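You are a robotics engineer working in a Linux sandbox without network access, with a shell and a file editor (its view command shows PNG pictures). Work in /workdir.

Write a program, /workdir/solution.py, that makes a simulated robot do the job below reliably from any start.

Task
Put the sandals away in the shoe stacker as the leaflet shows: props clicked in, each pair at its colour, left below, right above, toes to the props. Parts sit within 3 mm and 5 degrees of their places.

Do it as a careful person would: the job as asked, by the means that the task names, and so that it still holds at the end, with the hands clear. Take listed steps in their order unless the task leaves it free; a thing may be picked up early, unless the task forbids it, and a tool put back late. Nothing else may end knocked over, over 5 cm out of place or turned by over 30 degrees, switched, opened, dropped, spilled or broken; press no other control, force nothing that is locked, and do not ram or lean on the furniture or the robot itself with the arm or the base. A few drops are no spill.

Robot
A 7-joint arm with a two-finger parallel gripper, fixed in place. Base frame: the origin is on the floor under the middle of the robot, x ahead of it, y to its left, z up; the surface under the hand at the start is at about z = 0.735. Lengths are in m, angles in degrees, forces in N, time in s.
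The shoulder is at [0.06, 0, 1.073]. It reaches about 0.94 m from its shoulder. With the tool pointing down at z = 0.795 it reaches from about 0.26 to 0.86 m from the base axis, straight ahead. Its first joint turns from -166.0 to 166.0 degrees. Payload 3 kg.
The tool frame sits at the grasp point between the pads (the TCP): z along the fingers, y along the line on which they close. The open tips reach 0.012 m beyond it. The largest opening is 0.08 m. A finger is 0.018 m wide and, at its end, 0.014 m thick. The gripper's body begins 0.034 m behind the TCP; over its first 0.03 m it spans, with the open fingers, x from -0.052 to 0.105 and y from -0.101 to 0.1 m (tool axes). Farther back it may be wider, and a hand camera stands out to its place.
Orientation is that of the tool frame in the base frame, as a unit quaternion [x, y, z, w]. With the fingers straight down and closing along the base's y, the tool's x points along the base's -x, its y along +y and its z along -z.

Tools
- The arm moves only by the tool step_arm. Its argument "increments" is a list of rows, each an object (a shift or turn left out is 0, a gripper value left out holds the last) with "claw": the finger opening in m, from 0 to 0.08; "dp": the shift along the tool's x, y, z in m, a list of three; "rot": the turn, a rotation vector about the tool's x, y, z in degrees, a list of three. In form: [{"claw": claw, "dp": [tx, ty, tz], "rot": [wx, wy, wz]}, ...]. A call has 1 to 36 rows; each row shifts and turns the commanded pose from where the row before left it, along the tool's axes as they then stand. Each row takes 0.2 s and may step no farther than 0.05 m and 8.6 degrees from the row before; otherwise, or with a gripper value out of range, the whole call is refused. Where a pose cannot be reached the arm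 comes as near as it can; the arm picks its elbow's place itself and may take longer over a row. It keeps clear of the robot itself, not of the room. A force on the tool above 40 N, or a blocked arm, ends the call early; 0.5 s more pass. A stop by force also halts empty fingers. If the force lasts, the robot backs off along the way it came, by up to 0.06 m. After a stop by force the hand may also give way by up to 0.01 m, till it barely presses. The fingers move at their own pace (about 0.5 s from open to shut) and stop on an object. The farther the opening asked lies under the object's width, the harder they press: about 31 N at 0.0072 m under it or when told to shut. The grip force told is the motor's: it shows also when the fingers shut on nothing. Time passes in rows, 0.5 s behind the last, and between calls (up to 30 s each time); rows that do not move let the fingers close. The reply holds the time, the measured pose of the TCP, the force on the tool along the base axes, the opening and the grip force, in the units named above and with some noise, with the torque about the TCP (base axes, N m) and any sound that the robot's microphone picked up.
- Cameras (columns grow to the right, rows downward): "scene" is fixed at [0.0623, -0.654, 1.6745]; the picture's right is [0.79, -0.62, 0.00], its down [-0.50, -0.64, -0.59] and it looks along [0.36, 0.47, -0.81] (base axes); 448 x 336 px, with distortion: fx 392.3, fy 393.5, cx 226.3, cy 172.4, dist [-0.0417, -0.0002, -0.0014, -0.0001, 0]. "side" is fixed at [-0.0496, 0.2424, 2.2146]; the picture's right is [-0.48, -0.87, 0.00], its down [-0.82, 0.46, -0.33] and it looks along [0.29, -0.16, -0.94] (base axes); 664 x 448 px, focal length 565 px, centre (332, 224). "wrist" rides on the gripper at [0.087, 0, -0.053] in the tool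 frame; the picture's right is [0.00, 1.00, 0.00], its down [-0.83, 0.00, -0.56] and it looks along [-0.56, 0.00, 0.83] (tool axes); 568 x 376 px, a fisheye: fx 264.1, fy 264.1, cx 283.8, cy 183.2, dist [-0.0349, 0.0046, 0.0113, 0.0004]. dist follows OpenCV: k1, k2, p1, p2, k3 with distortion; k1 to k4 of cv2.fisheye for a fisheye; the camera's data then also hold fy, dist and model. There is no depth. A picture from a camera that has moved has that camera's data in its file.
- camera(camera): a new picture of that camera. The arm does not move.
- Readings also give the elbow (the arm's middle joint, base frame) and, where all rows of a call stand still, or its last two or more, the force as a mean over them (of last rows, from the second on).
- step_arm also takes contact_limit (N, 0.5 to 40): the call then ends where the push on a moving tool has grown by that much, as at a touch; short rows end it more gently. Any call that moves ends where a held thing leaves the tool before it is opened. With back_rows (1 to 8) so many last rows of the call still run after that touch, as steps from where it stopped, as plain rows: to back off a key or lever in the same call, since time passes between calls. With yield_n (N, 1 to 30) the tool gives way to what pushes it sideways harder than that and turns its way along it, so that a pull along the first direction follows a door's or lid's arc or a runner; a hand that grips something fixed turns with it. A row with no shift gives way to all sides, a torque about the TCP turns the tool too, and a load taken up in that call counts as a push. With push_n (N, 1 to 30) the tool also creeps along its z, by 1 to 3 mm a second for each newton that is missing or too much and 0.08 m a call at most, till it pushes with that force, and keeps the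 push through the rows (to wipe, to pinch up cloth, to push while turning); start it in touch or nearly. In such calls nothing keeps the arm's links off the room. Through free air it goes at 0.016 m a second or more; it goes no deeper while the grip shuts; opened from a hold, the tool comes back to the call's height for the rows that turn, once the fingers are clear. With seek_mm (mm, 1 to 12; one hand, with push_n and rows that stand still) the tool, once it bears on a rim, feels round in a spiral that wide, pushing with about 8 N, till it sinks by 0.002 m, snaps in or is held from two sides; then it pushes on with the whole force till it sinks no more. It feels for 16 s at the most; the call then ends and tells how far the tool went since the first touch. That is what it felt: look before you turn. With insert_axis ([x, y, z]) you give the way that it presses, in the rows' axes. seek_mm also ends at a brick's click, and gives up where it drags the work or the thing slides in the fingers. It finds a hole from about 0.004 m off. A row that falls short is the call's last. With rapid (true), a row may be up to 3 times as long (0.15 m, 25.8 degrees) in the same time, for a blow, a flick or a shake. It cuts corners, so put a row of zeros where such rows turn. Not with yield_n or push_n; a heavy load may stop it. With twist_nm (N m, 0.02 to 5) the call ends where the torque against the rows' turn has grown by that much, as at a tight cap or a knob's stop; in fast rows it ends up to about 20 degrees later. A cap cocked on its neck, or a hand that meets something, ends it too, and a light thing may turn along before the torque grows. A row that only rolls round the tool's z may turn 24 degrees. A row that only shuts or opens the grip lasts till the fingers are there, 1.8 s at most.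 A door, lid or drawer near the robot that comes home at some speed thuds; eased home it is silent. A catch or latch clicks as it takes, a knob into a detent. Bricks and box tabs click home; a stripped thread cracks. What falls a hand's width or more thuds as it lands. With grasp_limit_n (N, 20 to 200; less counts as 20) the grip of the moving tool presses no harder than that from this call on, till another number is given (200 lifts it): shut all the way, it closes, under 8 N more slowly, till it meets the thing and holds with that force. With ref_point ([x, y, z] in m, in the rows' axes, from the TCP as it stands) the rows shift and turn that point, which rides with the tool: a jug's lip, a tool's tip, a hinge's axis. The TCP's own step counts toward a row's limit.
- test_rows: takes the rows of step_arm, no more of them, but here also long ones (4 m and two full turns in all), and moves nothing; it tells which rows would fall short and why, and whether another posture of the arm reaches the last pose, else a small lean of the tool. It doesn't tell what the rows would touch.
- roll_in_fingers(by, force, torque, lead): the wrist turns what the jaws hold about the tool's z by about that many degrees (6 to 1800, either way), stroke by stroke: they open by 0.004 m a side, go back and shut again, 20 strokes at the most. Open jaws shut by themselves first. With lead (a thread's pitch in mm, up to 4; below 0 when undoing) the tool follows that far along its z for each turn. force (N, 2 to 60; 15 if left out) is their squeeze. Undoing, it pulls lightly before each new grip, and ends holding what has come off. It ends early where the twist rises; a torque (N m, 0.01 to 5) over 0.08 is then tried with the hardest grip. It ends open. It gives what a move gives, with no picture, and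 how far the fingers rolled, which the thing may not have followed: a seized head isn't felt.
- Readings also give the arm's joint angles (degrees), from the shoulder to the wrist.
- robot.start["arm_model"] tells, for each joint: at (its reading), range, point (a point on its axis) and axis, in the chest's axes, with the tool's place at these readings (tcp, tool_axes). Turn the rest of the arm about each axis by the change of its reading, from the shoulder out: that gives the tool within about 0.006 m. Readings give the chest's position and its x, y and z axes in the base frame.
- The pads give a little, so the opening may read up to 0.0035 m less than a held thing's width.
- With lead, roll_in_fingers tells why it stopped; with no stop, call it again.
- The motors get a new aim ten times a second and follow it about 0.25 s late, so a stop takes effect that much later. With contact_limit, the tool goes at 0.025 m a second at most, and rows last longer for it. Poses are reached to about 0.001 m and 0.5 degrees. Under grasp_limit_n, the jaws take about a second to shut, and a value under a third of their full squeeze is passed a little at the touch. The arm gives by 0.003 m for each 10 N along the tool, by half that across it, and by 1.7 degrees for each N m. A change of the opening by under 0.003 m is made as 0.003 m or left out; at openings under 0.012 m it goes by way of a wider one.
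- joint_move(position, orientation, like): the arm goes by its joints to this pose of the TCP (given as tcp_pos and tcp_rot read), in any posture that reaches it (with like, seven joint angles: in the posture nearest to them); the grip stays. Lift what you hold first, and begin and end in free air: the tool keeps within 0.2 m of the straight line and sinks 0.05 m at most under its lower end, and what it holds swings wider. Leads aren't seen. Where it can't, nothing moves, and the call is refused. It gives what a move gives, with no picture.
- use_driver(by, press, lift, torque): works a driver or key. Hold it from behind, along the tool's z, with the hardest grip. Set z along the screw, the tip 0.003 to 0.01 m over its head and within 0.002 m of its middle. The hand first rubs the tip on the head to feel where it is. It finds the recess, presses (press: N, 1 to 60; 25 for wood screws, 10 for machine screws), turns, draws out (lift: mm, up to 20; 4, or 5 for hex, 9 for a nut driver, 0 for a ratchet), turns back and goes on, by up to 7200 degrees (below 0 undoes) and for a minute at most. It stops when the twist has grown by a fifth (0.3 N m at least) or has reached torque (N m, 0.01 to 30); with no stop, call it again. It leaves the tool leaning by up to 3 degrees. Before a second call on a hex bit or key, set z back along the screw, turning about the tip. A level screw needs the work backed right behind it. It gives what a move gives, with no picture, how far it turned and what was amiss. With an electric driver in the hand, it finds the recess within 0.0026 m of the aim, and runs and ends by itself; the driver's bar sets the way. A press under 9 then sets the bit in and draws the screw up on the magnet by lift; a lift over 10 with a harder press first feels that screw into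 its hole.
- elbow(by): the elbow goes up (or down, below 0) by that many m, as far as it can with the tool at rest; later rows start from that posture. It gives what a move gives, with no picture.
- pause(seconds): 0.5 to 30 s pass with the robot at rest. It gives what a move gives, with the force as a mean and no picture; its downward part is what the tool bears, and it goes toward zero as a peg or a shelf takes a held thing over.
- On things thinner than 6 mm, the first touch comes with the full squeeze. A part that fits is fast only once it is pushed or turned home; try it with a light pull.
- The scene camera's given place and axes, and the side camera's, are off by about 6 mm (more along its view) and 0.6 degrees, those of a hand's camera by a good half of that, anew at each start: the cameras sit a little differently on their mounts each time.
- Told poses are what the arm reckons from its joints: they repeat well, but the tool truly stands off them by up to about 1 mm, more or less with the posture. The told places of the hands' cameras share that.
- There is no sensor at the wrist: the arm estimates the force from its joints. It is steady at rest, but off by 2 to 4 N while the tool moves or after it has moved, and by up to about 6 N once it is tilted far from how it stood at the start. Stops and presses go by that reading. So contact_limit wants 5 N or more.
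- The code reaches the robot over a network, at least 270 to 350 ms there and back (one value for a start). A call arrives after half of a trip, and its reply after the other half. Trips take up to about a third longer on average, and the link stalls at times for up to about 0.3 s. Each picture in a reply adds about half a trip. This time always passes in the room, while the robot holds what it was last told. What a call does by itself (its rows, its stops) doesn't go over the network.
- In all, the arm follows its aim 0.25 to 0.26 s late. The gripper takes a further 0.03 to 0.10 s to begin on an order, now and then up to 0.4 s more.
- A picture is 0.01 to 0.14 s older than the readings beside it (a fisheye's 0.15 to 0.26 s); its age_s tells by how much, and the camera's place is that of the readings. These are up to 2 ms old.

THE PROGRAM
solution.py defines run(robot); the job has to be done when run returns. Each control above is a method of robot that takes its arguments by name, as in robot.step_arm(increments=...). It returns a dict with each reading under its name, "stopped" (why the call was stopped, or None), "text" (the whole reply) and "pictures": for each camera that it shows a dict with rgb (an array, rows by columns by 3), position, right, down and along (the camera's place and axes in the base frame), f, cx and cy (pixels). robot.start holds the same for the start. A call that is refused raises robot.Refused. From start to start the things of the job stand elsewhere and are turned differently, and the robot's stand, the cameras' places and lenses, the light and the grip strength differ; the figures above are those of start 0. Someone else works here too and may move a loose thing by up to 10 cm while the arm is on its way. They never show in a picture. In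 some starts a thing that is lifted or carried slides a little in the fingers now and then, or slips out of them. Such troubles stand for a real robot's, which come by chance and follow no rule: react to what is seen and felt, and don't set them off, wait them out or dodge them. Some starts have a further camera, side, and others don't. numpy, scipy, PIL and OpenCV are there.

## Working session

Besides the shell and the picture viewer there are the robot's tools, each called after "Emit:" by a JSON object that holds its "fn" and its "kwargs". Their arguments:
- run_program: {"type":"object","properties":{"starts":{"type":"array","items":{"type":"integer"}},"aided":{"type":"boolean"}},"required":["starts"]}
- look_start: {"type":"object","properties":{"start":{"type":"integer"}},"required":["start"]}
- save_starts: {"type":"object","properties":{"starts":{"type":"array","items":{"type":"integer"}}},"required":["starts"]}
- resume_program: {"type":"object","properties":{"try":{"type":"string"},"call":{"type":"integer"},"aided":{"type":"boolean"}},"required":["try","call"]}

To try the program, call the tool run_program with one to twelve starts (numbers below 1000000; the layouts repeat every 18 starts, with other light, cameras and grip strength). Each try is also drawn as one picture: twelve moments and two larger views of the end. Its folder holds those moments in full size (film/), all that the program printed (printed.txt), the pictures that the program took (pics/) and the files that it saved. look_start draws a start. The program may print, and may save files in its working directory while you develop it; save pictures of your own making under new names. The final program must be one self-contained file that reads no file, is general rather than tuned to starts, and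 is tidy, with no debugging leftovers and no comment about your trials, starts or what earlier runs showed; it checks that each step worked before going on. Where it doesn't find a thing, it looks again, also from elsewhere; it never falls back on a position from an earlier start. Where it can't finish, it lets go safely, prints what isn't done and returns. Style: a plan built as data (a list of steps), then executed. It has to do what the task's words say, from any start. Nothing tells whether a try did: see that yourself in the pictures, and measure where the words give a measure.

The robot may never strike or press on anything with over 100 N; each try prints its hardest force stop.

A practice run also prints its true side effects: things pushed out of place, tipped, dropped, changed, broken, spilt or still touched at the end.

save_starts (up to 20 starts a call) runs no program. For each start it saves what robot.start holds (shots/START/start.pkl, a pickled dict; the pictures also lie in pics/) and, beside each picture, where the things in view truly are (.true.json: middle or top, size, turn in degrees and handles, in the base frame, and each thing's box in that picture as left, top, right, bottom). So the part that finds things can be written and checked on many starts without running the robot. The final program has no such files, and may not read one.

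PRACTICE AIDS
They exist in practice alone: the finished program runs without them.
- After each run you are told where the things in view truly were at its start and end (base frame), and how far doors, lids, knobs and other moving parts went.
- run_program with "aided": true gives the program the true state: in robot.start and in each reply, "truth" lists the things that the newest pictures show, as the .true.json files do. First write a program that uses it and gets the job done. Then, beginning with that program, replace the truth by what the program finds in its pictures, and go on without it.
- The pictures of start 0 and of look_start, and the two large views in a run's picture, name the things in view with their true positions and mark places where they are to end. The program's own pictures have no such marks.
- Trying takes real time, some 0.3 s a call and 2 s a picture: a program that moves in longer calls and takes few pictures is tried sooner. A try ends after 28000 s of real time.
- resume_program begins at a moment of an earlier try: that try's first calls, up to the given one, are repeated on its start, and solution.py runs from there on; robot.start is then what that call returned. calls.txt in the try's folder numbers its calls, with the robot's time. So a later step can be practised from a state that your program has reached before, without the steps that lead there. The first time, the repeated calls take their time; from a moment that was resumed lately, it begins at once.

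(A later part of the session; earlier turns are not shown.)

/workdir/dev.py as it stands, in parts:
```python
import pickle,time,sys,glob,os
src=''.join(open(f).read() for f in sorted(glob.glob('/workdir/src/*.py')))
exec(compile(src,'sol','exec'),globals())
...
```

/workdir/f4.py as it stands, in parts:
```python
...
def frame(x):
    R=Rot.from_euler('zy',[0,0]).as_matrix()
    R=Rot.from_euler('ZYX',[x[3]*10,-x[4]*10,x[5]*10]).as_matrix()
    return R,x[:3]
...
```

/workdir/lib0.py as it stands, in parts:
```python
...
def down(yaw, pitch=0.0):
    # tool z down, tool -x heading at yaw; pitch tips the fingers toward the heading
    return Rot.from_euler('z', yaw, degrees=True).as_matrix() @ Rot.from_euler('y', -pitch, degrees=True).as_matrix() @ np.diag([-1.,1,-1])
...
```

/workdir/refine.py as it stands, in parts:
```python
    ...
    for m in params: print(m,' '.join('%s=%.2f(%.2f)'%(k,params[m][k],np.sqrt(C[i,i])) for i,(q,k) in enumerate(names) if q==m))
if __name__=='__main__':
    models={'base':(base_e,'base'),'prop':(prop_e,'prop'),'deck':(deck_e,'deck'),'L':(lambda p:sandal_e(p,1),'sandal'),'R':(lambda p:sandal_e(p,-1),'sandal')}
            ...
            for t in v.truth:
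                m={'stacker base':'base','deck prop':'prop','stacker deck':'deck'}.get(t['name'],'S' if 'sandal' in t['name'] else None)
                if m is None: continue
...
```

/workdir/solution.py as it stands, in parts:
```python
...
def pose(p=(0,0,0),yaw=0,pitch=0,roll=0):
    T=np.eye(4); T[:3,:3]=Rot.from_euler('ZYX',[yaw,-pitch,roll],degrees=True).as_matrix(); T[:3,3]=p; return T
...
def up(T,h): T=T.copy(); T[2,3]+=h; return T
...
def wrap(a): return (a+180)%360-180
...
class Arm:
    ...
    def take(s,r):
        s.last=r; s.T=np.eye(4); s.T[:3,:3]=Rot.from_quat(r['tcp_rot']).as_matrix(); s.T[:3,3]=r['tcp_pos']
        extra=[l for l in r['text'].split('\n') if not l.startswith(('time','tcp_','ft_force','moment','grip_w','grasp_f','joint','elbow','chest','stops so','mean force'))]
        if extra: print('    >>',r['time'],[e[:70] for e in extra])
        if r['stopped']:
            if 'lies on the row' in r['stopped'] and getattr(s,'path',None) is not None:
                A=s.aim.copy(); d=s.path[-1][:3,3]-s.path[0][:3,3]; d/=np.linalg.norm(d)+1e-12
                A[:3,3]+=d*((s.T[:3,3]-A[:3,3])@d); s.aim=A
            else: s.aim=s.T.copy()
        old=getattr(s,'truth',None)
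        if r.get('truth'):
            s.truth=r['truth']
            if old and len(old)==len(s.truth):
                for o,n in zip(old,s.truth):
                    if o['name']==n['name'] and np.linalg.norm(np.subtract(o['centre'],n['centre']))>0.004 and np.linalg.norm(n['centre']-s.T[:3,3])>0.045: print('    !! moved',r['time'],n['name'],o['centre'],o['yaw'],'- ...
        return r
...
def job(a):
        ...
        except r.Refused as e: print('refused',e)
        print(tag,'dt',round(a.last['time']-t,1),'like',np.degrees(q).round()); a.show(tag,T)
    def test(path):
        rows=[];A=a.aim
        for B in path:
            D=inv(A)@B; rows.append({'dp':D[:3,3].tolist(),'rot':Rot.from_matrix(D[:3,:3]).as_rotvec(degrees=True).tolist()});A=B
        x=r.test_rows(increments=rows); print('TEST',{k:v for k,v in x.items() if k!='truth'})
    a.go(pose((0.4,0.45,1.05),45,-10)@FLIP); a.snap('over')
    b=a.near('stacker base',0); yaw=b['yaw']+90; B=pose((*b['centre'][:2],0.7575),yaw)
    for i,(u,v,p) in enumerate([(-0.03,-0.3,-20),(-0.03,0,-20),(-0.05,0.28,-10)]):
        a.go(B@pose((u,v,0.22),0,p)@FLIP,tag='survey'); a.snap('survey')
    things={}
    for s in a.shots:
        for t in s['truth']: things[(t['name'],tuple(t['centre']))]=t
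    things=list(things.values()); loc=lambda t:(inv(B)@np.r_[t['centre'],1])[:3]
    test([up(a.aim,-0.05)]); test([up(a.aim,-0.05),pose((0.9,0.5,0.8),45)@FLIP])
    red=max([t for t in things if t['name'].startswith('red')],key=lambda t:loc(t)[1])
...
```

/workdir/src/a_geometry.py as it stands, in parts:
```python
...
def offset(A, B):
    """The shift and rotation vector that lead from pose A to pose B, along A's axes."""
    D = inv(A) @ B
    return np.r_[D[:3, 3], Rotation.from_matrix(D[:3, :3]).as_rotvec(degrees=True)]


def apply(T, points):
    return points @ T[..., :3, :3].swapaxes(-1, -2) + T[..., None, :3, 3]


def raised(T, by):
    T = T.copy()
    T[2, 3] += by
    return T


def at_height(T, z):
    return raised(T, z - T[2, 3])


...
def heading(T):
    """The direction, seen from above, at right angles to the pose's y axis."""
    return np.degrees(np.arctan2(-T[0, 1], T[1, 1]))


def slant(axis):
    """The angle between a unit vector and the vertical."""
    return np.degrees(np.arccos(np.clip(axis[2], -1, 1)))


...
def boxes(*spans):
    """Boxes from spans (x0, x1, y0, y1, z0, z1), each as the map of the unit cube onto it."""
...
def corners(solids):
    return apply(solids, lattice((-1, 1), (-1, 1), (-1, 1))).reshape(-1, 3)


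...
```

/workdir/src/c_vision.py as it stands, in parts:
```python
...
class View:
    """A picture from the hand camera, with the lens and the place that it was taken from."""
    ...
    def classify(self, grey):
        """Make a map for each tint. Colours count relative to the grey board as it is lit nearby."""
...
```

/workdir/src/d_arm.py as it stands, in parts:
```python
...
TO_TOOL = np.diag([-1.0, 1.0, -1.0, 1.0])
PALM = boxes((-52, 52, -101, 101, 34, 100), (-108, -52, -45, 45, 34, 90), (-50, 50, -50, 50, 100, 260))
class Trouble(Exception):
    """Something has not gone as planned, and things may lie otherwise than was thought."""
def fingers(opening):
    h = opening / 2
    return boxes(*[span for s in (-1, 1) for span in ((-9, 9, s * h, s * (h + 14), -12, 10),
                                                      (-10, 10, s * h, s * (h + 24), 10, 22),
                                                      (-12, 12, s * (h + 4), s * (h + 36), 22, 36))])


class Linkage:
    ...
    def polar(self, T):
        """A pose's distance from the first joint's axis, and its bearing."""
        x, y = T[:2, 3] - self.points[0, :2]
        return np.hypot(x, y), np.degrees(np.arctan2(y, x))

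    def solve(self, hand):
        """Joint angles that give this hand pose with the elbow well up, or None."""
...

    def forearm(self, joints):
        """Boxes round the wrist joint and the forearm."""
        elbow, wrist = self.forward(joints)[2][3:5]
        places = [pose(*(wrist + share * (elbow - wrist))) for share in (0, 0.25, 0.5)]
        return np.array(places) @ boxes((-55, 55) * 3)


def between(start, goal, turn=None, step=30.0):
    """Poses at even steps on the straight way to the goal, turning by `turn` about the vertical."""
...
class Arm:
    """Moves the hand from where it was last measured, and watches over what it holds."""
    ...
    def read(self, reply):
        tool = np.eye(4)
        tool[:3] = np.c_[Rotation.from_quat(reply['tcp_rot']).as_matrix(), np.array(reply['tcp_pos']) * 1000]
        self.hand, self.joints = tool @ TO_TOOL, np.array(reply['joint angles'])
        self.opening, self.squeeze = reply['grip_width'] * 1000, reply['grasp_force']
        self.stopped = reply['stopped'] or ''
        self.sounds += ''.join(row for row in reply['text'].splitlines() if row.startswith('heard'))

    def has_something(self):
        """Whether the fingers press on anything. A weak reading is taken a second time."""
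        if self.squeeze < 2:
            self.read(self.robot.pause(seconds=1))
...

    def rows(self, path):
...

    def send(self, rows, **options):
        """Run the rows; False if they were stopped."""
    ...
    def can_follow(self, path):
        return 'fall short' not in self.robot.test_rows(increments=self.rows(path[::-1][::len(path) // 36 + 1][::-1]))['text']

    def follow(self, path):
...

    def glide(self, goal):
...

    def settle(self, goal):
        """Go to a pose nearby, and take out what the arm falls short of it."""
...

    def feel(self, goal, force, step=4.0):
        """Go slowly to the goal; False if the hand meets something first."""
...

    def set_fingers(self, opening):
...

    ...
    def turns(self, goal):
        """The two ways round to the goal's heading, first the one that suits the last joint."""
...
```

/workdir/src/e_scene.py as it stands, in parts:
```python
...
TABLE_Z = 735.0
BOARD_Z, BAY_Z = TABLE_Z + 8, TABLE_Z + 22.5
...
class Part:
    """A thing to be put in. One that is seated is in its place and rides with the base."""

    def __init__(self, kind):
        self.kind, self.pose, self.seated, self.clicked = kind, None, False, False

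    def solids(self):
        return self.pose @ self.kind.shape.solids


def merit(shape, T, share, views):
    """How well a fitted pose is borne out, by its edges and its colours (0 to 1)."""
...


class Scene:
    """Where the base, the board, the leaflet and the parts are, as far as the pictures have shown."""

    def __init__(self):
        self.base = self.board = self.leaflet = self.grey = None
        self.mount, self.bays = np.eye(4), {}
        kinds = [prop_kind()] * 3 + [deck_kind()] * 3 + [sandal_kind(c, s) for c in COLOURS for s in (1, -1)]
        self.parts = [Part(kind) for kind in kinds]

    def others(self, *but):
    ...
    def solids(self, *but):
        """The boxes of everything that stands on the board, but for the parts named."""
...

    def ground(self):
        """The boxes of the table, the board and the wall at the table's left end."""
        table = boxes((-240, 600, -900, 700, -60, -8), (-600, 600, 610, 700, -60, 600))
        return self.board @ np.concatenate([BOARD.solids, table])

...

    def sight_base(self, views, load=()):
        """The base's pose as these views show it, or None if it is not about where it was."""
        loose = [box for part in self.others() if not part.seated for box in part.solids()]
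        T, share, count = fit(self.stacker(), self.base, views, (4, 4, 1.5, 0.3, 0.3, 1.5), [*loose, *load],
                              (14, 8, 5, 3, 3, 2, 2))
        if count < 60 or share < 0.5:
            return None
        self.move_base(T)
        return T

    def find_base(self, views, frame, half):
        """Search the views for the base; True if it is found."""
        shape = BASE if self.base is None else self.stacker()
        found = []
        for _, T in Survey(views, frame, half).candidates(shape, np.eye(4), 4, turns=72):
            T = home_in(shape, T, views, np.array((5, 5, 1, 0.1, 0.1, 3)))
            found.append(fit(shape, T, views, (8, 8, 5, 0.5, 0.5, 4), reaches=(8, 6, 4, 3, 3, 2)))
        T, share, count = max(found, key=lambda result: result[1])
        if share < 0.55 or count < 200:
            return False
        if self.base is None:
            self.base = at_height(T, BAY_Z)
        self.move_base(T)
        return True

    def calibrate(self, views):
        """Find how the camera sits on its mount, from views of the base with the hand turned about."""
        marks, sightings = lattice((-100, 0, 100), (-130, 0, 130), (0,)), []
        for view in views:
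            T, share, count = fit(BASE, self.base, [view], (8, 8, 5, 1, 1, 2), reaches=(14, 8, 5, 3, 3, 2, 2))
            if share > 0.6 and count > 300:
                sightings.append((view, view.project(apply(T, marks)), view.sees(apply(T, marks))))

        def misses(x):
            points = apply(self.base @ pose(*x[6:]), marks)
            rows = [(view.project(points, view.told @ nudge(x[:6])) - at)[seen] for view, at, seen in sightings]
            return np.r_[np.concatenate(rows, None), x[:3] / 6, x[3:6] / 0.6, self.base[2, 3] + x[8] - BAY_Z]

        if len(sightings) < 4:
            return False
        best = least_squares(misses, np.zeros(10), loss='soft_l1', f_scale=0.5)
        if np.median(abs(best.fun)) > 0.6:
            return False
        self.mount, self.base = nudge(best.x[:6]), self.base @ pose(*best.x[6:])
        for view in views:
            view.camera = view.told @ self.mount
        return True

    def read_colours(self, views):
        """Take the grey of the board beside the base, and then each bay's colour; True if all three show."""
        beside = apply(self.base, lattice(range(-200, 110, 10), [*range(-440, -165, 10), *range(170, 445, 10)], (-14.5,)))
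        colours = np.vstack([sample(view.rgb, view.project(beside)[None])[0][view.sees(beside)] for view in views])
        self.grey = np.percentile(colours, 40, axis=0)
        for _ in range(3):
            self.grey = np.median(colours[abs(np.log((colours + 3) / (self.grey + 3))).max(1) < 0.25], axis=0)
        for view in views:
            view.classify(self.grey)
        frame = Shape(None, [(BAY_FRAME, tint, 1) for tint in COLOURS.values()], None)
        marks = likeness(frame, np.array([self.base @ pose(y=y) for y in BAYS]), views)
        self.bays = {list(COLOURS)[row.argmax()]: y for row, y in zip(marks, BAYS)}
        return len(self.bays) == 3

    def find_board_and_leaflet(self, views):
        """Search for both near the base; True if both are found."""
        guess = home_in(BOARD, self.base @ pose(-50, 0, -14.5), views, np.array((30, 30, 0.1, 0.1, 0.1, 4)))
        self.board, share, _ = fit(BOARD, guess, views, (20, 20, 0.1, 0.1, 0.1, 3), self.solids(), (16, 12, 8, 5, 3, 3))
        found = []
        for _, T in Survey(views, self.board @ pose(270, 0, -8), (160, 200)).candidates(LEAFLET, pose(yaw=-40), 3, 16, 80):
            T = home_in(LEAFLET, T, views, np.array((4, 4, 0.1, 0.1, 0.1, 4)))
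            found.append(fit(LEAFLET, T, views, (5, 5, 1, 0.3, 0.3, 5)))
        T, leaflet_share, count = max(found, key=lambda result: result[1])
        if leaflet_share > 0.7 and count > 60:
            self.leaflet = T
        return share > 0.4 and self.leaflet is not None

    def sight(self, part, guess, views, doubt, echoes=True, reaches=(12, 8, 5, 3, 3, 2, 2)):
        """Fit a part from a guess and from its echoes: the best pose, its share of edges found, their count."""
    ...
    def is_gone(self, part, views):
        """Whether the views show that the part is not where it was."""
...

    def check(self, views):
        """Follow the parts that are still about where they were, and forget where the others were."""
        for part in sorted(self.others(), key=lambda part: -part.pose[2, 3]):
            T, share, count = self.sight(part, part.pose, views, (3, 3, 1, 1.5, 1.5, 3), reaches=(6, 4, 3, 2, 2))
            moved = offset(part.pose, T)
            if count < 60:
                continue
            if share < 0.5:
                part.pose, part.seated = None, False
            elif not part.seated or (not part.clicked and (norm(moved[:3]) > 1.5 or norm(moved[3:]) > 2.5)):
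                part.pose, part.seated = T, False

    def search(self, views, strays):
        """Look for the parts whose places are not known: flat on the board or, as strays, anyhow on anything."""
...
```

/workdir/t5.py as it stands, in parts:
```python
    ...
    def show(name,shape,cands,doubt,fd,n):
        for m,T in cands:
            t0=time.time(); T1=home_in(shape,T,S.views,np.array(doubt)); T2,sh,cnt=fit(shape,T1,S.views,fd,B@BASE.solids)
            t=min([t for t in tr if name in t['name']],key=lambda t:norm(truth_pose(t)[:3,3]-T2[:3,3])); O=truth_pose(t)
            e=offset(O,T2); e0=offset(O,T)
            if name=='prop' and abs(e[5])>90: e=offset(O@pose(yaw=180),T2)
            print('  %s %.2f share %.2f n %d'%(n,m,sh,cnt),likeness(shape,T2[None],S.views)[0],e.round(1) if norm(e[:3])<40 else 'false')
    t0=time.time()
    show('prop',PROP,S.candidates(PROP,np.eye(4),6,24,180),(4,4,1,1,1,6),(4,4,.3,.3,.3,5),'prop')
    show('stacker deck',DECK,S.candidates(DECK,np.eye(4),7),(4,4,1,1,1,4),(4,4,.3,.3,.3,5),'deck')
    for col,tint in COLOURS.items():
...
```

```bash
cd /workdir && python3 - <<'E'
import re
p='src/e_scene.py'; s=open(p).read()
s=s.replace('''    """A thing to be put in. One that is seated is in its place and rides with the base."""

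    def __init__(self, kind):
        self.kind, self.pose, self.seated, self.clicked = kind, None, False, False
''','''    """A thing to be put in. Once it is seated, by a step of the plan, it rides with the base."""

    def __init__(self, kind):
        self.kind, self.pose, self.seated, self.clicked = kind, None, None, False
''')
s=s.replace('''        table = boxes((-240, 600, -900, 700, -60, -8), (-600, 600, 610, 700, -60, 600))
        return self.board @ np.concatenate([BOARD.solids, table])''','''        if self.board is None:
            return boxes((250, 1200, -900, 900, 0, TABLE_Z))
        table = boxes((-200, 600, -900, 700, -60, -8), (-600, 600, 585, 700, -60, 600))
        return self.board @ np.concatenate([BOARD.solids, table])''')
s=s.replace("part.pose, part.seated = None, False","part.pose, part.seated = None, None").replace("part.pose, part.seated = T, False","part.pose, part.seated = T, None")
open(p,'w').write(s)
p='src/d_arm.py'; s=open(p).read()
s=s.replace("s * (h + 24), 10, 22)","s * (h + 22), 10, 22)").replace("s * (h + 36), 22, 36)","s * (h + 32), 22, 36)")
s=s.replace('''    def forearm(self, joints):''','''    def skirt(self, path):
        """The path, bent outwards where it would cut close past the robot's own body."""
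        least = min(340, self.polar(path[0])[0], self.polar(path[-1])[0])
        for T in path:
            T[:2, 3] += (T[:2, 3] - self.points[0, :2]) * max(0, least / self.polar(T)[0] - 1)
        return path

    def forearm(self, joints):''')
open(p,'w').write(s)
E
cat > src/f_hand.py <<'E'


# ------------------------------------------------------------------------------------ handling

# Hand poses for looking: for the base, in the robot's frame; then all round, in the base's frame.
OVERVIEWS = [pose(60, yaw=yaw) @ pose(390, 0, 1060, pitch=-20) for yaw in (22, -22, 62, -62)]
LOOKOUTS = [pose(-30, 290, 250, 0, -22), pose(-60, 60, 200, 80, -15), pose(-30, 0, 250, 0, -22),
            pose(-30, 0, 130, 0, 5), pose(-60, -60, 200, -80, -15), pose(-30, -290, 250, 0, -22)]
FURTHER_LOOKOUTS = [pose(-110, -330, 170, -40, -15), pose(-110, -100, 170, 30, -30), pose(40, 0, 200, 0, -10),
                    pose(-110, 100, 170, -30, -30), pose(-110, 330, 170, 40, -15)]
STAND_OFF = pose(-25, 0, 80)


class Handler:
    """Looks at things, takes hold of them, carries them and sets them down."""

    def __init__(self, robot):
        self.robot, self.arm, self.scene = robot, Arm(robot), Scene()
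        self.held = self.grip = self.load = self.taken_from = None

    def body(self):
        """The boxes of the hand and of what it holds, in the hand's frame."""
        load = [self.load @ self.held.kind.shape.solids] if self.held else []
        return np.concatenate([PALM, fingers(self.arm.opening), *load])

    def route(self, goal, turn):
        """A way to the goal: up, across at the lowest height that is clear, and down."""
        start, body = self.arm.hand, self.body()
        things, ground = self.scene.solids(self.held), self.scene.ground()
        hanging = max(T[2, 3] - corners(T @ body)[:, 2].min() for T in (start, goal))
        for z in BOARD_Z + 50 + hanging + np.arange(0, 350, 8):
            first, last = (at_height(T, max(T[2, 3], z)) for T in (start, goal))
            across = self.arm.linkage.skirt([first, *between(first, last, turn)])
            if all(gap(T @ body, things) > 18 and gap(T @ body, ground) > 0 for T in across):
                return [*between(start, first, step=20), *across, last, *between(last, goal, step=20)]
        return None

    def travel(self, goal):
        for regrouped in (False, True):
            for turn in self.arm.turns(goal):
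                path = self.route(goal, turn)
                if path and self.arm.can_follow(path):
                    return self.arm.follow(path)
            if not regrouped:
                self.regroup(goal)
        raise Trouble('there is no clear way within reach')

    def regroup(self, goal):
        """Take a posture that suits the goal, in free air high over the table."""
        linkage = self.arm.linkage
        bearing = linkage.polar(self.scene.base if self.scene.base is not None else goal)[1]
        home = pose(*linkage.points[0, :2], yaw=bearing) @ pose(420, 0, 1080)
        turn, goal_turn = (wrap(bearing - linkage.polar(T)[1]) for T in (self.arm.hand, goal))
        path = self.route(pose(*home[:3, 3], heading(self.arm.hand) + turn), turn)
        if path is None:
            raise Trouble('there is no clear way up')
        self.arm.follow(path)
        self.arm.swing(pose(*home[:3, 3], heading(goal) + goal_turn))

    def look(self):
        picture = self.robot.camera(camera='wrist')['pictures']['wrist']
        view = View(picture, self.arm.hand @ fingers(self.arm.opening), self.scene.mount)
        view.classify(0.6 * np.median(view.rgb, axis=(0, 1)) if self.scene.grey is None else self.scene.grey)
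        return view

    def look_from(self, T):
        """Take a picture from this pose, or from one higher up or nearer in that can be had."""
        T, linkage = T.copy(), self.arm.linkage
        while gap(T @ self.body(), self.scene.solids()) < 20:
            T = raised(T, 10)
        for _ in range(20):
            if linkage.solve(T) is not None and gap(T @ self.body(), self.scene.ground()) > 5:
                break
            T[:2, 3] += (linkage.points[0, :2] - T[:2, 3]) * np.copysign(0.03, linkage.polar(T)[0] - 420)
        self.travel(T)
        return self.look()

    def find_base(self):
        for overview in OVERVIEWS:
            self.arm.glide(at_height(self.arm.hand, overview[2, 3]))
            if self.scene.find_base([self.look_from(overview)], overview @ pose(pitch=20) @ pose(z=BAY_Z - 1060), (330, 520)):
                return
        raise Trouble('the base is not to be seen')

    def survey(self):
        """Look all round, and bring the scene up to date."""
        scene, views = self.scene, []
        if scene.base is None:
            self.find_base()
        for lookouts in (LOOKOUTS, FURTHER_LOOKOUTS):
            views += [self.look_from(scene.base @ T) for T in lookouts]
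            if not scene.bays and not (scene.calibrate(views) and scene.read_colours(views)):
                scene.bays = {}
                continue
            if scene.sight_base(views) is None and not scene.find_base(views, scene.base, (200, 200)):
                continue
            if scene.leaflet is None and not scene.find_board_and_leaflet(views):
                continue
            scene.check(views)
            for strays in (False, True):
                if len(scene.others()) < len(scene.parts):
                    scene.search(views, strays)
            if len(scene.others()) == len(scene.parts) or lookouts is FURTHER_LOOKOUTS:
                return
        if not scene.bays:
            scene.base = None
        raise Trouble('the stacker and its leaflet could not be made out')

    def strain(self, part, at, grip):
        """How awkward it is to have the part at this pose in this grip; infinite if it cannot be."""
        hand, body = at @ grip.pose, np.concatenate([PALM, fingers(grip.opening)])
        things = np.concatenate([self.scene.solids(part), self.scene.ground()])
        room = min(gap(raised(hand, h) @ body, things) for h in (4, 20, 45))
        if room < 2 or gap(grip.pose @ body, part.kind.shape.solids) < 1:
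            return np.inf
        swivel = 0
        for T in (hand, raised(hand, 80)):
            joints = self.arm.linkage.solve(T)
            if joints is None or gap(self.arm.linkage.forearm(joints), things) < 10:
                return np.inf
            swivel = max(swivel, abs(joints[2]))
        return 3 * max(0, 5 - room) + max(0, swivel - 12) / 5

    def grips(self, part, at, target=None):
        """The ways to take a part that lies at a pose, for a target if one is given: (strain, pose, grip)."""
        for rank, grip in enumerate(part.kind.grips):
            strain = rank / 8
            if target is not None:
                upright = slant((target @ grip.pose)[:3, 2]) < 40
                strain += self.strain(part, target, grip) if upright else np.inf
            for twin in part.kind.twins if strain < np.inf else ():
                yield strain + self.strain(part, at @ twin, grip), at @ twin, grip

    def best_grip(self, part, at, target=None):
        """The least awkward of those ways, or None if there is none."""
        best = (np.inf, None, None)
        for way in self.grips(part, at, target):
            best = min(best, way, key=lambda way: way[0])
            if best[0] < 1:
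                break
        return best if best[0] < np.inf else None

    def stopover(self, part, target):
        """A free spot on the board from which the part can go on to the target: (pose, grip, spot)."""
        scene, shape = self.scene, part.kind.shape
        ends = [T[:3, 3] for T in (part.pose, target) if T is not None]
        places = sorted((scene.board @ pose(x, y) for x in range(-125, 126, 25) for y in range(-400, 401, 25)),
                        key=lambda T: sum(norm(T[:3, 3] - end) for end in ends))
        others = scene.solids(part)
        spots = [T for place in places for T in (place @ pose(yaw=yaw) for yaw in range(0, 360, 30))
                 if (abs(corners(inv(scene.board) @ T @ shape.solids)[:, :2]) < (170, 445)).all()
                 and gap(T @ shape.solids, others) > 20]
        ways = sorted((way for way in self.grips(part, part.pose) if way[0] < np.inf), key=lambda way: way[0])
        for bearable in (2, 8, 99):
            for _, at, grip in ways[:6]:
                for spot in spots[::max(1, len(spots) // 150)]:
                    if self.strain(part, spot, grip) < bearable:
                        onward = self.best_grip(part, spot, target)
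                        if onward and onward[0] < bearable:
                            return at, grip, spot
        return None

    def approach(self, part, grip):
        """Go up to a part and find its pose closely; also see that its neighbours have not moved."""
        self.arm.set_fingers(grip.opening)
        if abs(self.arm.joints[2]) > 50:
            self.regroup(part.pose @ grip.pose)
        views = [self.look_from(part.pose @ grip.pose @ STAND_OFF)]
        T, share, count = self.scene.sight(part, part.pose, views, (6, 6, 2, 2, 2, 6))
        if count < 30 or merit(part.kind.shape, T, share, views) < 0.6:
            part.pose = None
            raise Trouble(f'the {part.kind.name} is not where it was')
        part.pose = T
        for other in self.scene.others(part):
            if not other.seated and gap(other.solids(), part.solids()) < 60 and self.scene.is_gone(other, views):
                raise Trouble(f'the {other.kind.name} has been moved')

    def pick(self, part, grip):
        arm, goal = self.arm, part.pose @ grip.pose
        self.travel(raised(goal, 40))
        arm.settle(raised(goal, 40))
        if not arm.feel(goal, 8):
            if arm.hand[2, 3] - goal[2, 3] > 4:
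                raise Trouble(f'the fingers met something at the {part.kind.name}')
            arm.glide(raised(arm.hand, 1))
        arm.set_fingers(grip.closing)
        if not arm.has_something():
            raise Trouble(f'the fingers missed the {part.kind.name}')
        part.seated, arm.holding = None, True
        self.held, self.grip, self.load, self.taken_from = part, grip, inv(arm.hand) @ part.pose, arm.hand

    def sight_load(self, views):
        """Find how the held part sits in the fingers, in which it may have slid or swung."""
        part, hand, fits = self.held, self.arm.hand, []
        for swing in (0, -8, 8, -18, 18):
            fits.append(self.scene.sight(part, hand @ pose(pitch=swing) @ self.load, views, (4, 2, 3, 3, 5, 2),
                                         False, (16, 10, 6, 4, 3, 2, 2)))
            if fits[-1][1] > 0.7:
                break
        T, share, count = max(fits, key=lambda result: result[1])
        if share < 0.45 or count < 20:
            raise Trouble(f'the {part.kind.name} has shifted too far in the fingers')
        self.load = inv(hand) @ T

    def line_up(self, place, hovers):
        """Bring the held part over a place on the base, by sight; returns the hand's pose for that place."""
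        goal = self.scene.base @ place @ inv(self.load)
        self.travel(raised(goal, hovers[0]))
        for k, hover in enumerate([*hovers[1:], hovers[-1], hovers[-1], hovers[-1]]):
            views = [self.look()]
            self.sight_load(views)
            base = self.scene.sight_base(views, self.arm.hand @ self.body())
            if base is None:
                raise Trouble('the base is not where it was')
            before, goal = goal, base @ place @ inv(self.load)
            if gap(raised(goal, 4) @ self.body()[:len(PALM)], self.scene.solids(self.held)) < 2:
                raise Trouble('there is no room for the hand')
            self.arm.settle(raised(goal, hover))
            change = offset(before, goal)
            if k and norm(change[:3]) < 1 and norm(change[3:]) < 1:
                break
        return goal

    def lower(self, goal):
        """Let the held part down until it bears; False if that is well above the goal."""
        for force in (6, 9):
            self.arm.feel(raised(goal, -1.5), force, step=3)
            if self.arm.hand[2, 3] - goal[2, 3] < 3:
                return True
        return False

    def click_in(self, goal):
        """Push the held part into its socket; False if it stays on the rim."""
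        arm, part = self.arm, self.held
        arm.sounds = ''
        arm.feel(goal, 10, step=2)
        for force in (25, 30):
            arm.send([{}] * 8, push_n=force, seek_mm=3, insert_axis=(-UP @ (arm.hand @ TO_TOOL)[:3, :3]).tolist())
            if arm.hand[2, 3] - goal[2, 3] > 4:
                return False
            part.clicked = arm.sounds.rfind('snap') > arm.sounds.rfind('pop')
            if part.clicked:
                break
        return True

    def release(self):
        part, self.held, self.arm.holding = self.held, None, False
        part.pose = self.arm.hand @ self.load
        self.arm.set_fingers(self.grip.opening)

    def let_go(self):
        """After trouble: put back what is still held, and draw the open hand up."""
        arm, part = self.arm, self.held
        try:
            if part and arm.has_something():
                self.travel(raised(self.taken_from, 20))
                self.lower(self.taken_from)
                self.release()
        except (Trouble, self.robot.Refused):
            arm.holding = False
            arm.feel(at_height(arm.hand, TABLE_Z), 8)
        if self.held:
            self.release()
            part.pose = None
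        arm.set_fingers(max(arm.opening, self.grip.opening if self.grip else 0))
        arm.send(arm.rows(between(arm.hand, at_height(arm.hand, max(arm.hand[2, 3], BAY_Z + 170)), step=15)))
E
cat > src/g_job.py <<'E'


# ----------------------------------------------------------------------------------------- job

# Where the parts go, in the frame of their bay.
SOCKET, FLOOR, RAMP = pose(101), pose(), pose(2.9, 0, 44.3, pitch=12.8)
TREAD = RAMP @ pose(-18.7, 0, 9)

# hovers: the heights over its place at which the part is lined up. clicks: whether it is pushed home.
Step = namedtuple('Step', 'part bay place hovers clicks')
PLAN = [*(Step('prop', colour, SOCKET, (34, 19), True) for colour in COLOURS),
        *(Step(f'left {colour} sandal', colour, FLOOR, (30, 10), False) for colour in COLOURS),
        *(Step('deck', colour, RAMP, (32, 14), False) for colour in COLOURS),
        *(Step(f'right {colour} sandal', colour, TREAD, (30, 10), False) for colour in COLOURS)]
MOST_MISHAPS, MOST_TRIES = 25, 12


class Job(Handler):
    """Carries out the plan, always at the first step that does not hold yet."""

    def to_do(self):
        return [step for step in PLAN if not any(part.seated is step for part in self.scene.parts)]

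    def place(self, step):
        return pose(y=self.scene.bays[step.bay]) @ step.place

    def misfit(self, part, step, at):
        """How far off the step's place a pose in the base's frame is: (distance, angle)."""
        misses = [offset(self.place(step) @ twin, at) for twin in part.kind.twins]
        return min(((norm(miss[:3]), norm(miss[3:])) for miss in misses), key=lambda miss: miss[1])

    def blocker(self, solids, *but):
        """The uppermost part that lies in or over these boxes and can be taken away, if any."""
        above = np.concatenate([pose(z=z) @ solids for z in range(5, 90, 8)])
        low = solids[:, 2, 3].min()
        found = [part for part in self.scene.others(*but) if not part.clicked and gap(part.solids(), above) < -1.5
                 and (not part.seated or part.solids()[:, 2, 3].min() > low)]
        if not found:
            return None
        top = max(found, key=lambda part: part.solids()[:, 2, 3].min())
        return self.blocker(top.solids(), top, *but) or top

    def put_aside(self, part, target=None):
        """Stand a part on a free spot of the board; False if it cannot be taken."""
        way = self.stopover(part, target)
        if way is None:
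            return False
        part.pose, grip, spot = way
        self.approach(part, grip)
        if self.strain(part, part.pose, grip) < np.inf:
            self.pick(part, grip)
            self.travel(raised(spot @ inv(self.load), 30))
            self.sight_load([self.look()])
            goal = spot @ inv(self.load)
            self.arm.settle(raised(goal, 10))
            self.arm.feel(raised(goal, -3), 6, step=3)
            self.release()
        return True

    def make_room(self, part, target):
        """Put aside a loose part that is close to this one or to its target."""
        near = np.concatenate([part.solids(), target @ part.kind.shape.solids])
        loose = sorted((other for other in self.scene.others(part) if not other.seated),
                       key=lambda other: gap(other.solids(), near))
        if not any(self.put_aside(other) for other in loose if gap(other.solids(), near) < 45):
            raise Trouble(f'the {part.kind.name} cannot be taken where it lies')

    def inspect(self, part, step, hand):
        """Look at a part that should be in its place, and count it as seated if it is."""
        views = [self.look_from(hand @ STAND_OFF)]
        base = self.scene.sight_base(views)
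        T, share, count = self.scene.sight(part, part.pose, views, (4, 4, 2, 2, 2, 4))
        if base is None or count < 30 or merit(part.kind.shape, T, share, views) < 0.55:
            part.pose = None
            raise Trouble(f'the {step.part} is not to be seen in its place')
        distance, angle = self.misfit(part, step, inv(base) @ T)
        part.pose = self.scene.base @ inv(base) @ T
        part.seated = step if distance < 1.8 and angle < 3 and part.clicked == step.clicks else None

    def attempt(self, step):
        """Do the step or, if something has to be done first, that."""
        scene = self.scene
        target = scene.base @ self.place(step)
        parts = [part for part in scene.others() if part.kind.name == step.part and not part.seated]
        if not parts:
            raise Trouble(f'no {step.part} is to be seen')
        part = min(parts, key=lambda part: norm(part.pose[:3, 3] - target[:3, 3]))
        other = self.blocker(target @ part.kind.shape.solids, part) or self.blocker(part.solids(), part)
        if other:
            return self.put_aside(other) or self.make_room(other, other.pose)
        way = self.best_grip(part, part.pose, target)
        if way is None:
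            return self.put_aside(part, target) or self.make_room(part, target)
        _, part.pose, grip = way
        self.approach(part, grip)
        if self.strain(part, part.pose, grip) == np.inf:
            return
        distance, angle = self.misfit(part, step, inv(scene.base) @ part.pose)
        if distance < 3 and angle < 5:
            self.inspect(part, step, part.pose @ grip.pose)
            if part.seated:
                return
        self.pick(part, grip)
        if step.clicks and distance < 4:
            goal = self.arm.hand
            self.click_in(goal)
        else:
            for _ in range(3):
                goal = self.line_up(self.place(step), step.hovers)
                if self.click_in(goal) if step.clicks else self.lower(goal):
                    break
            else:
                raise Trouble(f'the {step.part} does not go into its place')
        self.release()
        self.inspect(part, step, self.arm.hand)

    def work(self):
        """Go on until a survey finds every step done, or until trying again is of no use."""
        tries, mishaps, sure = [0] * len(PLAN), 0, False
        while mishaps < MOST_MISHAPS and max(tries) <= MOST_TRIES:
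            try:
                if not sure:
                    self.survey()
                    if not self.to_do():
                        return
                step = self.to_do()[0]
                tries[[s is step for s in PLAN].index(True)] += 1
                self.attempt(step)
                sure = bool(self.to_do())
            except (Trouble, self.robot.Refused) as trouble:
                print(f'Looking again: {trouble}')
                mishaps, sure = mishaps + 1, False
                self.let_go()


def run(robot):
    job = Job(robot)
    job.work()
    for step in job.to_do():
        print(f'Not done: the {step.part} in the {step.bay} bay')
E
cat > debug.py <<'E'


# ======== development only
import pickle as _pickle, time as _time, traceback as _tb, zlib as _zlib
np.set_printoptions(precision=1, suppress=True, linewidth=200)
_real_run = run
_LOG = []
_STATE = {'t': 0, 'n': 0, 'pic': 0, 'truth': None, 'job': None}
def log(*a):
    _LOG.append('[%3d p%d %5.1f] ' % (_STATE['n'], _STATE['pic'], _STATE['t']) + ' '.join(str(x) for x in a))
class Recorder:
    def __init__(s, robot):
        s._r = robot; s.start = robot.start; s.Refused = robot.Refused; s.tape = [('start', {}, s._pack(robot.start))]
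    def _pack(s, r):
        r = dict(r); r['pictures'] = {k: dict(p, rgb=cv2.imencode('.png', p['rgb'])[1].tobytes()) for k, p in r.get('pictures', {}).items() if k == 'wrist'}; return r
    def __getattr__(s, name):
        def call(**kw):
            try: r = getattr(s._r, name)(**kw)
            except s.Refused as e:
                s.tape.append((name, kw, 'REFUSED ' + str(e))); log('REFUSED', name, e); raise
            s.tape.append((name, kw, s._pack(r)))
            if name != 'test_rows': _STATE['n'] += 1
            _STATE['t'] = r.get('time', _STATE['t'])
            if name == 'camera': _STATE['pic'] += 1
            if r.get('truth') and name == 'camera': _STATE['truth'] = r['truth']
            if name == 'test_rows':
                if 'fall short' in r['text']: log('   test:', r['text'][:160].replace('\n', ' '))
            elif name != 'camera':
                extra = [l[:110] for l in r['text'].split('\n') if not l.startswith(('time', 'tcp_', 'ft_force', 'moment', 'grip_w', 'grasp_f', 'joint', 'elbow', 'chest', 'stops so', 'mean force'))]
                if extra: log('   >>', name, extra, 'F', r.get('ft_force'))
            return r
        return call
def _truth(name, T):
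    tr = _STATE['truth']
    if not tr: return ''
    key = {'prop': 'deck prop', 'deck': 'stacker deck', 'base': 'stacker base'}.get(name) or name.split()[1]
    c = {'prop': (0, 0, 37.5), 'deck': (0, 0, 10.4), 'base': (0, 0, 6)}.get(name, (0, 0, 19.8))
    p = apply(T, np.array([c], float))[0]
    ts = [t for t in tr if t['name'].startswith(key)]
    if not ts: return 'truth: not in view'
    t = min(ts, key=lambda t: norm(np.array(t['centre']) * 1000 - p))
    yaw = t['yaw'] + (0 if 'sandal' in name else 90); dy = wrap(heading(T) - yaw)
    if name == 'prop': dy = (dy + 90) % 180 - 90
    return 'err %s yaw %.1f tilt %.1f/%s' % ((p - np.array(t['centre']) * 1000) @ pose(yaw=heading(T))[:3, :3], dy, slant(T[:3, 2]), t['tilt'])
def _six(T): return np.r_[T[:3, 3], heading(T), np.degrees(np.arcsin(T[2, 0])), np.degrees(np.arcsin(T[2, 1]))]
def _hook(cls, name, after=None, before=None):
    f = getattr(cls, name)
    def g(self, *a, **k):
        if before: before(self, *a, **k)
        t = _time.process_time(); r = f(self, *a, **k); _STATE['dt'] = _time.process_time() - t
        if after: after(self, r, *a, **k)
        return r
    setattr(cls, name, g)
def _parts(sc):
    for p in sc.parts:
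        log('     ', p.kind.name, 'MISSING' if p.pose is None else (_six(inv(sc.base) @ p.pose), 'seated' if p.seated else '', _truth(p.kind.name, p.pose)))
def _sight(sc, r, part, guess, views, *a, **k):
    if len(views) == 1 or a[0] == (3, 3, 1, 1.5, 1.5, 3):
        log('   sight', part.kind.name, 'share %.2f n %d merit %.2f' % (r[1], r[2], merit(part.kind.shape, r[0], r[1], views)), 'moved', offset(guess, r[0]), _truth(part.kind.name, r[0]) if len(views) == 1 else '')
_hook(Scene, 'sight', _sight)
_hook(Scene, 'sight_base', lambda sc, r, *a: log('   base', None if r is None else (_six(inv(_STATE['b0']) @ r), _truth('base', r)), 'share %.2f n %d' % _STATE['fit'][1:]), lambda sc, *a: _STATE.update(b0=sc.base))
_hook(Scene, 'find_base', lambda sc, r, *a: log('find_base', r, None if sc.base is None else (_six(sc.base), _truth('base', sc.base)), '%.1fs' % _STATE['dt']))
_hook(Scene, 'calibrate', lambda sc, r, *a: log('calibrate', r, offset(np.eye(4), sc.mount).round(2).tolist(), _six(sc.base), _truth('base', sc.base)))
_hook(Scene, 'read_colours', lambda sc, r, *a: log('colours', r, sc.grey, sc.bays))
_hook(Scene, 'find_board_and_leaflet', lambda sc, r, *a: log('board', r, _six(inv(sc.base) @ sc.board), None if sc.leaflet is None else _six(inv(sc.base) @ sc.leaflet)))
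_hook(Scene, 'search', lambda sc, r, v, strays: log('search', strays, len(sc.others()), '%.1fs' % _STATE['dt']))
_hook(Handler, 'survey', lambda h, r: _parts(h.scene), lambda h: log('SURVEY'))
_hook(Handler, 'regroup', None, lambda h, g: log('REGROUP', h.arm.joints))
_hook(Handler, 'stopover', lambda h, r, *a: log('stopover', None if r is None else (_six(r[1].pose), _six(inv(h.scene.base) @ r[2])), '%.1fs' % _STATE['dt']))
_hook(Handler, 'approach', None, lambda h, p, g: log(' approach', p.kind.name, _six(inv(h.scene.base) @ p.pose), 'grip', _six(g.pose), g.opening))
_hook(Handler, 'pick', lambda h, r, p, g: log(' picked', offset(p.pose @ g.pose, h.arm.hand), 'w %.1f f %.1f' % (h.arm.opening, h.arm.squeeze), h.arm.joints.round()))
_hook(Handler, 'sight_load', lambda h, r, v: log('   load', offset(inv(h.grip.pose), h.load)))
_hook(Handler, 'line_up', lambda h, r, *a: log(' lined up', offset(r, h.arm.hand), h.arm.joints.round()))
_hook(Handler, 'lower', lambda h, r, g: log(' lowered', r, offset(g, h.arm.hand)))
_hook(Handler, 'click_in', lambda h, r, g: log(' click', r, h.held.clicked, offset(g, h.arm.hand)))
_hook(Handler, 'let_go', None, lambda h: log('TROUBLE', _tb.format_exc().strip().split('\n')[-1], _six(h.arm.hand), 'w %.1f' % h.arm.opening))
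_hook(Arm, 'settle', lambda a, r, g: log('   settled in', _STATE['n'] - _STATE['n0'], offset(g, a.hand).round(2).tolist()), lambda a, g: _STATE.update(n0=_STATE['n']))
_hook(Job, 'attempt', None, lambda j, s: log('STEP', s.part, s.bay))
_hook(Job, 'inspect', lambda j, r, p, s, h: log(' INSPECT', s.part, s.bay, bool(p.seated), min((offset(j.scene.base @ j.place(s) @ t, p.pose) for t in p.kind.twins), key=norm)))
_hook(Job, 'work', None, lambda j: _STATE.update(job=j))
_fit = fit
def fit(*a, **k):
    _STATE['fit'] = r = _fit(*a, **k); return r
def run(robot):
    rec = Recorder(robot); t0 = _time.process_time()
    try: _real_run(rec)
    except Exception:
        log(_tb.format_exc()); print(_tb.format_exc()[-600:])
    finally:
        log('END cpu %.0f' % (_time.process_time() - t0))
        if not getattr(robot, 'replay', False):
            open('log.txt', 'w').write('\n'.join(_LOG) + '\n'); _pickle.dump(rec.tape, open('tape.pkl', 'wb'))
        print('calls', _STATE['n'], 'pics', _STATE['pic'], 'time', _STATE['t'])
E
cat > build.sh <<'E'
#!/bin/sh
cd /workdir
if [ "$1" = final ]; then cat src/*.py > solution.py; else cat src/*.py debug.py > solution.py; fi
python3 -c "import ast;ast.parse(open('solution.py').read())" && wc -l solution.py
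E
chmod +x build.sh; ./build.sh
cat > replay.py <<'E'
"""replay.py RUN [own]: run the current (or the run's own) program on a recorded tape until it diverges"""
import pickle,sys,glob,numpy as np,cv2
class Diverged(BaseException): pass
class Tape:
    replay=True
    class Refused(Exception): pass
    def __init__(s,run,stop=None):
        s.tape=pickle.load(open(f'/workdir/runs/{run}/tape.pkl','rb')); s.i=0; s.start=s.unpack(s.tape[0][2]); s.stop=stop; s.pics=0
    def unpack(s,r):
        r=dict(r); r['pictures']={k:dict(p,rgb=cv2.imdecode(np.frombuffer(p['rgb'],np.uint8),1)) for k,p in r['pictures'].items()}; return r
    def __getattr__(s,name):
        def call(**kw):
            s.i+=1
            if s.stop is not None and s.pics>=s.stop and name!='test_rows': raise Diverged('stop')
            if s.i>=len(s.tape) or s.tape[s.i][0]!=name: raise Diverged(f'{s.i} {name} vs {s.tape[min(s.i,len(s.tape)-1)][0]}')
            r=s.tape[s.i][2]; s.pics+=name=='camera'
            if isinstance(r,str): raise s.Refused(r)
            return s.unpack(r)
        return call
def replay(run,own=False,stop=None,patch=None):
    src=open(f'/workdir/runs/{run}/solution.py').read() if own else ''.join(open(f).read() for f in sorted(glob.glob('/workdir/src/*.py'))+['/workdir/debug.py'])
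    G={'__name__':'sol'}; exec(compile(src,'sol','exec'),G); G['VIEWS']=[]
    G['_hook'](G['Handler'],'look',lambda h,v:(G['VIEWS'].append(v),setattr(v,'hand',h.arm.hand),setattr(v,'truth',G['_STATE']['truth'])))
    if patch: patch(G)
    try: G['run'](Tape(run,stop))
    except Diverged as e: G['_LOG'].append('DIVERGED '+str(e))
    return G
if __name__=='__main__':
    G=replay(sys.argv[1],len(sys.argv)>2); print('\n'.join(G['_LOG']))
E
```

```text
1357 solution.py
```

Emit:
{"fn": "run_program", "kwargs": {"starts": [0], "aided": true}}

```text
start 0: the program ran to its end; ended at 37 s after 22 calls; force stops 0; side effects: none; picture: runs/007_start0/film.png
truly, at the start (base frame, m): red beach sandal middle [0.586, -0.439, 0.763], turned -51.0 degrees; stacker deck middle [0.497, 0.208, 0.753], turned -90.0 degrees; red beach sandal middle [0.489, 0.331, 0.763], turned -87.0 degrees; yellow beach sandal middle [0.334, 0.402, 0.763], turned -98.0 degrees; stacker deck middle [0.317, 0.032, 0.753], turned 180.0 degrees; yellow beach sandal middle [0.32, -0.418, 0.763], turned 118.0 degrees; blue beach sandal middle [0.628, 0.303, 0.763], turned -178.0 degrees; stacker deck middle [0.497, -0.224, 0.753], turned -90.0 degrees; blue beach sandal middle [0.447, -0.366, 0.763], turned 91.0 degrees; deck prop middle [0.317, 0.204, 0.78], turned 0.0 degrees; deck prop middle [0.317, -0.143, 0.78], turned 0.0 degrees; deck prop middle [0.317, -0.218, 0.78], turned 0.0 degrees; stacker base middle [0.497, -0.008, 0.763], turned -90.0 degrees; grey work board middle [0.447, -0.008, 0.739], turned -90.0 degrees; stacker leaflet middle [0.789, 0.008, 0.868], turned -92.0 degrees
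truly, at the end (base frame, m): red beach sandal middle [0.586, -0.439, 0.763], turned -51.0 degrees; stacker deck middle [0.497, 0.208, 0.753], turned -90.0 degrees; red beach sandal middle [0.489, 0.331, 0.763], turned -87.0 degrees; yellow beach sandal middle [0.334, 0.402, 0.763], turned -98.0 degrees; stacker deck middle [0.317, 0.032, 0.753], turned 180.0 degrees; yellow beach sandal middle [0.32, -0.418, 0.763], turned 118.0 degrees; blue beach sandal middle [0.628, 0.303, 0.763], turned -178.0 degrees; stacker deck middle [0.497, -0.224, 0.753], turned -90.0 degrees; blue beach sandal middle [0.447, -0.366, 0.763], turned 91.0 degrees; deck prop middle [0.317, 0.204, 0.78], turned 0.0 degrees; deck prop middle [0.317, -0.143, 0.78], turned 0.0 degrees; deck prop middle [0.317, -0.218, 0.78], turned 0.0 degrees; stacker base middle [0.497, -0.008, 0.763], turned -90.0 degrees; grey work board middle [0.447, -0.008, 0.739], turned -90.0 degrees
  File "solution.py", line 846, in search
    T, share, count = self.sight(part, home_in(kind.shape, T, views, doubt), views, doubt)
                      ~~~~~~~~~~^^^^^^^^^^^^^^^^^^^^^^^^^^^^^^^^^^^^^^^^^^^^^^^^^^^^^^^^^^
  File "solution.py", line 1315, in g
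    if after: after(self, r, *a, **k)
              ~~~~~^^^^^^^^^^^^^^^^^^
  File "solution.py", line 1322, in _sight
    if len(views) == 1 or a[0] == (3, 3, 1, 1.5, 1.5, 3):
                          ^^^^^^^^^^^^^^^^^^^^^^^^^^^^^^
ValueError: The truth value of an array with more than one element is ambiguous. Use a.any() or a.all()

calls 15 pics 7 time 36.7
```

```bash
cd /workdir && sed -i 's/a\[0\] == (3, 3, 1, 1.5, 1.5, 3)/tuple(a[0]) == (3, 3, 1, 1.5, 1.5, 3)/' debug.py && wc -l src/* && time python3 replay.py 007_start0
```

```text
  110 src/a_geometry.py
  148 src/b_shapes.py
  196 src/c_vision.py
  173 src/d_arm.py
  231 src/e_scene.py
  266 src/f_hand.py
  140 src/g_job.py
 1264 totalTraceback (most recent call last):
  File "/workdir/replay.py", line 29, in <module>
    G=replay(sys.argv[1],len(sys.argv)>2); print('\n'.join(G['_LOG']))
  File "/workdir/replay.py", line 25, in replay
    try: G['run'](Tape(run,stop))
                  ~~~~^^^^^^^^^^
  File "/workdir/replay.py", line 8, in __init__
    s.tape=pickle.load(open(f'/workdir/runs/{run}/tape.pkl','rb')); s.i=0; s.start=s.unpack(s.tape[0][2]); s.stop=stop; s.pics=0
                       ~~~~^^^^^^^^^^^^^^^^^^^^^^^^^^^^^^^^^^^^^^
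FileNotFoundError: [Errno 2] No such file or directory: '/workdir/runs/007_start0/tape.pkl'

real	0m0.526s
user	0m0.674s
sys	0m0.056s
```

```bash
cd /workdir && ls -la runs/007_start0; cat runs/007_start0/log.txt | head -40; cat runs/007_start0/calls.txt
```

```text
total 1296
drwxr-xr-x  4 agent agent    4096 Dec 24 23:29 .
drwxr-xr-x 13 agent agent    4096 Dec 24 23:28 ..
-rw-r--r--  1 agent agent     397 Jan  1  1970 calls.txt
drwxr-xr-x  2 agent agent    4096 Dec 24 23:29 film
-rw-r--r--  1 agent agent 1224831 Jan  1  1970 film.png
drwxr-xr-x  2 agent agent    4096 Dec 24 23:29 pics
-rw-r--r--  1 agent agent     627 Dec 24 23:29 printed.txt
-rw-r--r--  1 agent agent   70759 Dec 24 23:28 solution.py
1 1.0 s step_arm
2 1.4 s test_rows
3 5.3 s step_arm
4 5.7 s camera
5 8.1 s test_rows
6 10.9 s step_arm
7 11.3 s camera
8 11.9 s test_rows
9 16.1 s step_arm
10 16.5 s camera
11 17.2 s test_rows
12 21.5 s step_arm
13 21.9 s camera
14 22.6 s test_rows
15 25.2 s step_arm
16 25.7 s camera
17 26.5 s test_rows
18 31.2 s step_arm
19 31.5 s camera
20 32.3 s test_rows
21 36.7 s step_arm
22 37.0 s cameracat: runs/007_start0/log.txt: No such file or directory
```

```bash
cd /workdir && sed -i "s/if not getattr(robot, 'replay', False):/if type(robot).__name__ != 'Tape':/; s/if name != 'test_rows': _STATE\['n'\] += 1/_STATE['n'] += 1/" debug.py && ./build.sh
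```

```text
1357 solution.py
```

Emit:
{"fn": "run_program", "kwargs": {"starts": [0], "aided": true}}

```text
start 0: the program ran to its end; ended at 942 s after 486 calls; force stops 0; side effects: none; picture: runs/008_start0/film.png
truly, at the start (base frame, m): red beach sandal middle [0.586, -0.439, 0.763], turned -51.0 degrees; stacker deck middle [0.497, 0.208, 0.753], turned -90.0 degrees; red beach sandal middle [0.489, 0.331, 0.763], turned -87.0 degrees; yellow beach sandal middle [0.334, 0.402, 0.763], turned -98.0 degrees; stacker deck middle [0.317, 0.032, 0.753], turned 180.0 degrees; yellow beach sandal middle [0.32, -0.418, 0.763], turned 118.0 degrees; blue beach sandal middle [0.628, 0.303, 0.763], turned -178.0 degrees; stacker deck middle [0.497, -0.224, 0.753], turned -90.0 degrees; blue beach sandal middle [0.447, -0.366, 0.763], turned 91.0 degrees; deck prop middle [0.317, 0.204, 0.78], turned 0.0 degrees; deck prop middle [0.317, -0.143, 0.78], turned 0.0 degrees; deck prop middle [0.317, -0.218, 0.78], turned 0.0 degrees; stacker base middle [0.497, -0.008, 0.763], turned -90.0 degrees; grey work board middle [0.447, -0.008, 0.739], turned -90.0 degrees; stacker leaflet middle [0.789, 0.008, 0.868], turned -92.0 degrees
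truly, at the end (base frame, m): red beach sandal middle [0.586, -0.439, 0.763], turned -51.0 degrees; stacker deck middle [0.497, 0.208, 0.753], turned -90.0 degrees; red beach sandal middle [0.489, 0.331, 0.763], turned -87.0 degrees; yellow beach sandal middle [0.334, 0.402, 0.763], turned -98.0 degrees; stacker deck middle [0.317, 0.032, 0.753], turned 180.0 degrees; yellow beach sandal middle [0.32, -0.418, 0.763], turned 118.0 degrees; blue beach sandal middle [0.628, 0.303, 0.763], turned -178.0 degrees; stacker deck middle [0.497, -0.224, 0.753], turned -90.0 degrees; blue beach sandal middle [0.447, -0.366, 0.763], turned 91.0 degrees; deck prop middle [0.591, 0.14, 0.769], turned -70.0 degrees; deck prop middle [0.325, 0.193, 0.78], turned 0.0 degrees; deck prop middle [0.317, -0.218, 0.78], turned 0.0 degrees; grey work board middle [0.447, -0.008, 0.739], turned -90.0 degrees; stacker base middle [0.497, -0.008, 0.763], turned -90.0 degrees
Looking again: the base is not where it was
Looking again: the base is not where it was
Looking again: the base is not where it was
Looking again: the base is not where it was
Looking again: the base is not where it was
Looking again: the base is not where it was
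Looking again: the base is not where it was
Looking again: it slipped out of the fingers
Looking again: it slipped out of the fingers
Looking again: the base is not where it was
Looking again: the base is not where it was
Looking again: the base is not where it was
Not done: the prop in the red bay
Not done: the prop in the yellow bay
Not done: the prop in the blue bay
Not done: the left red sandal in the red bay
Not done: the left yellow sandal in the yellow bay
Not done: the left blue sandal in the blue bay
Not done: the deck in the red bay
Not done: the deck in the yellow bay
Not done: the deck in the blue bay
Not done: the right red sandal in the red bay
Not done: the right yellow sandal in the yellow bay
Not done: the right blue sandal in the blue bay
calls 486 pics 97 time 941.4
```

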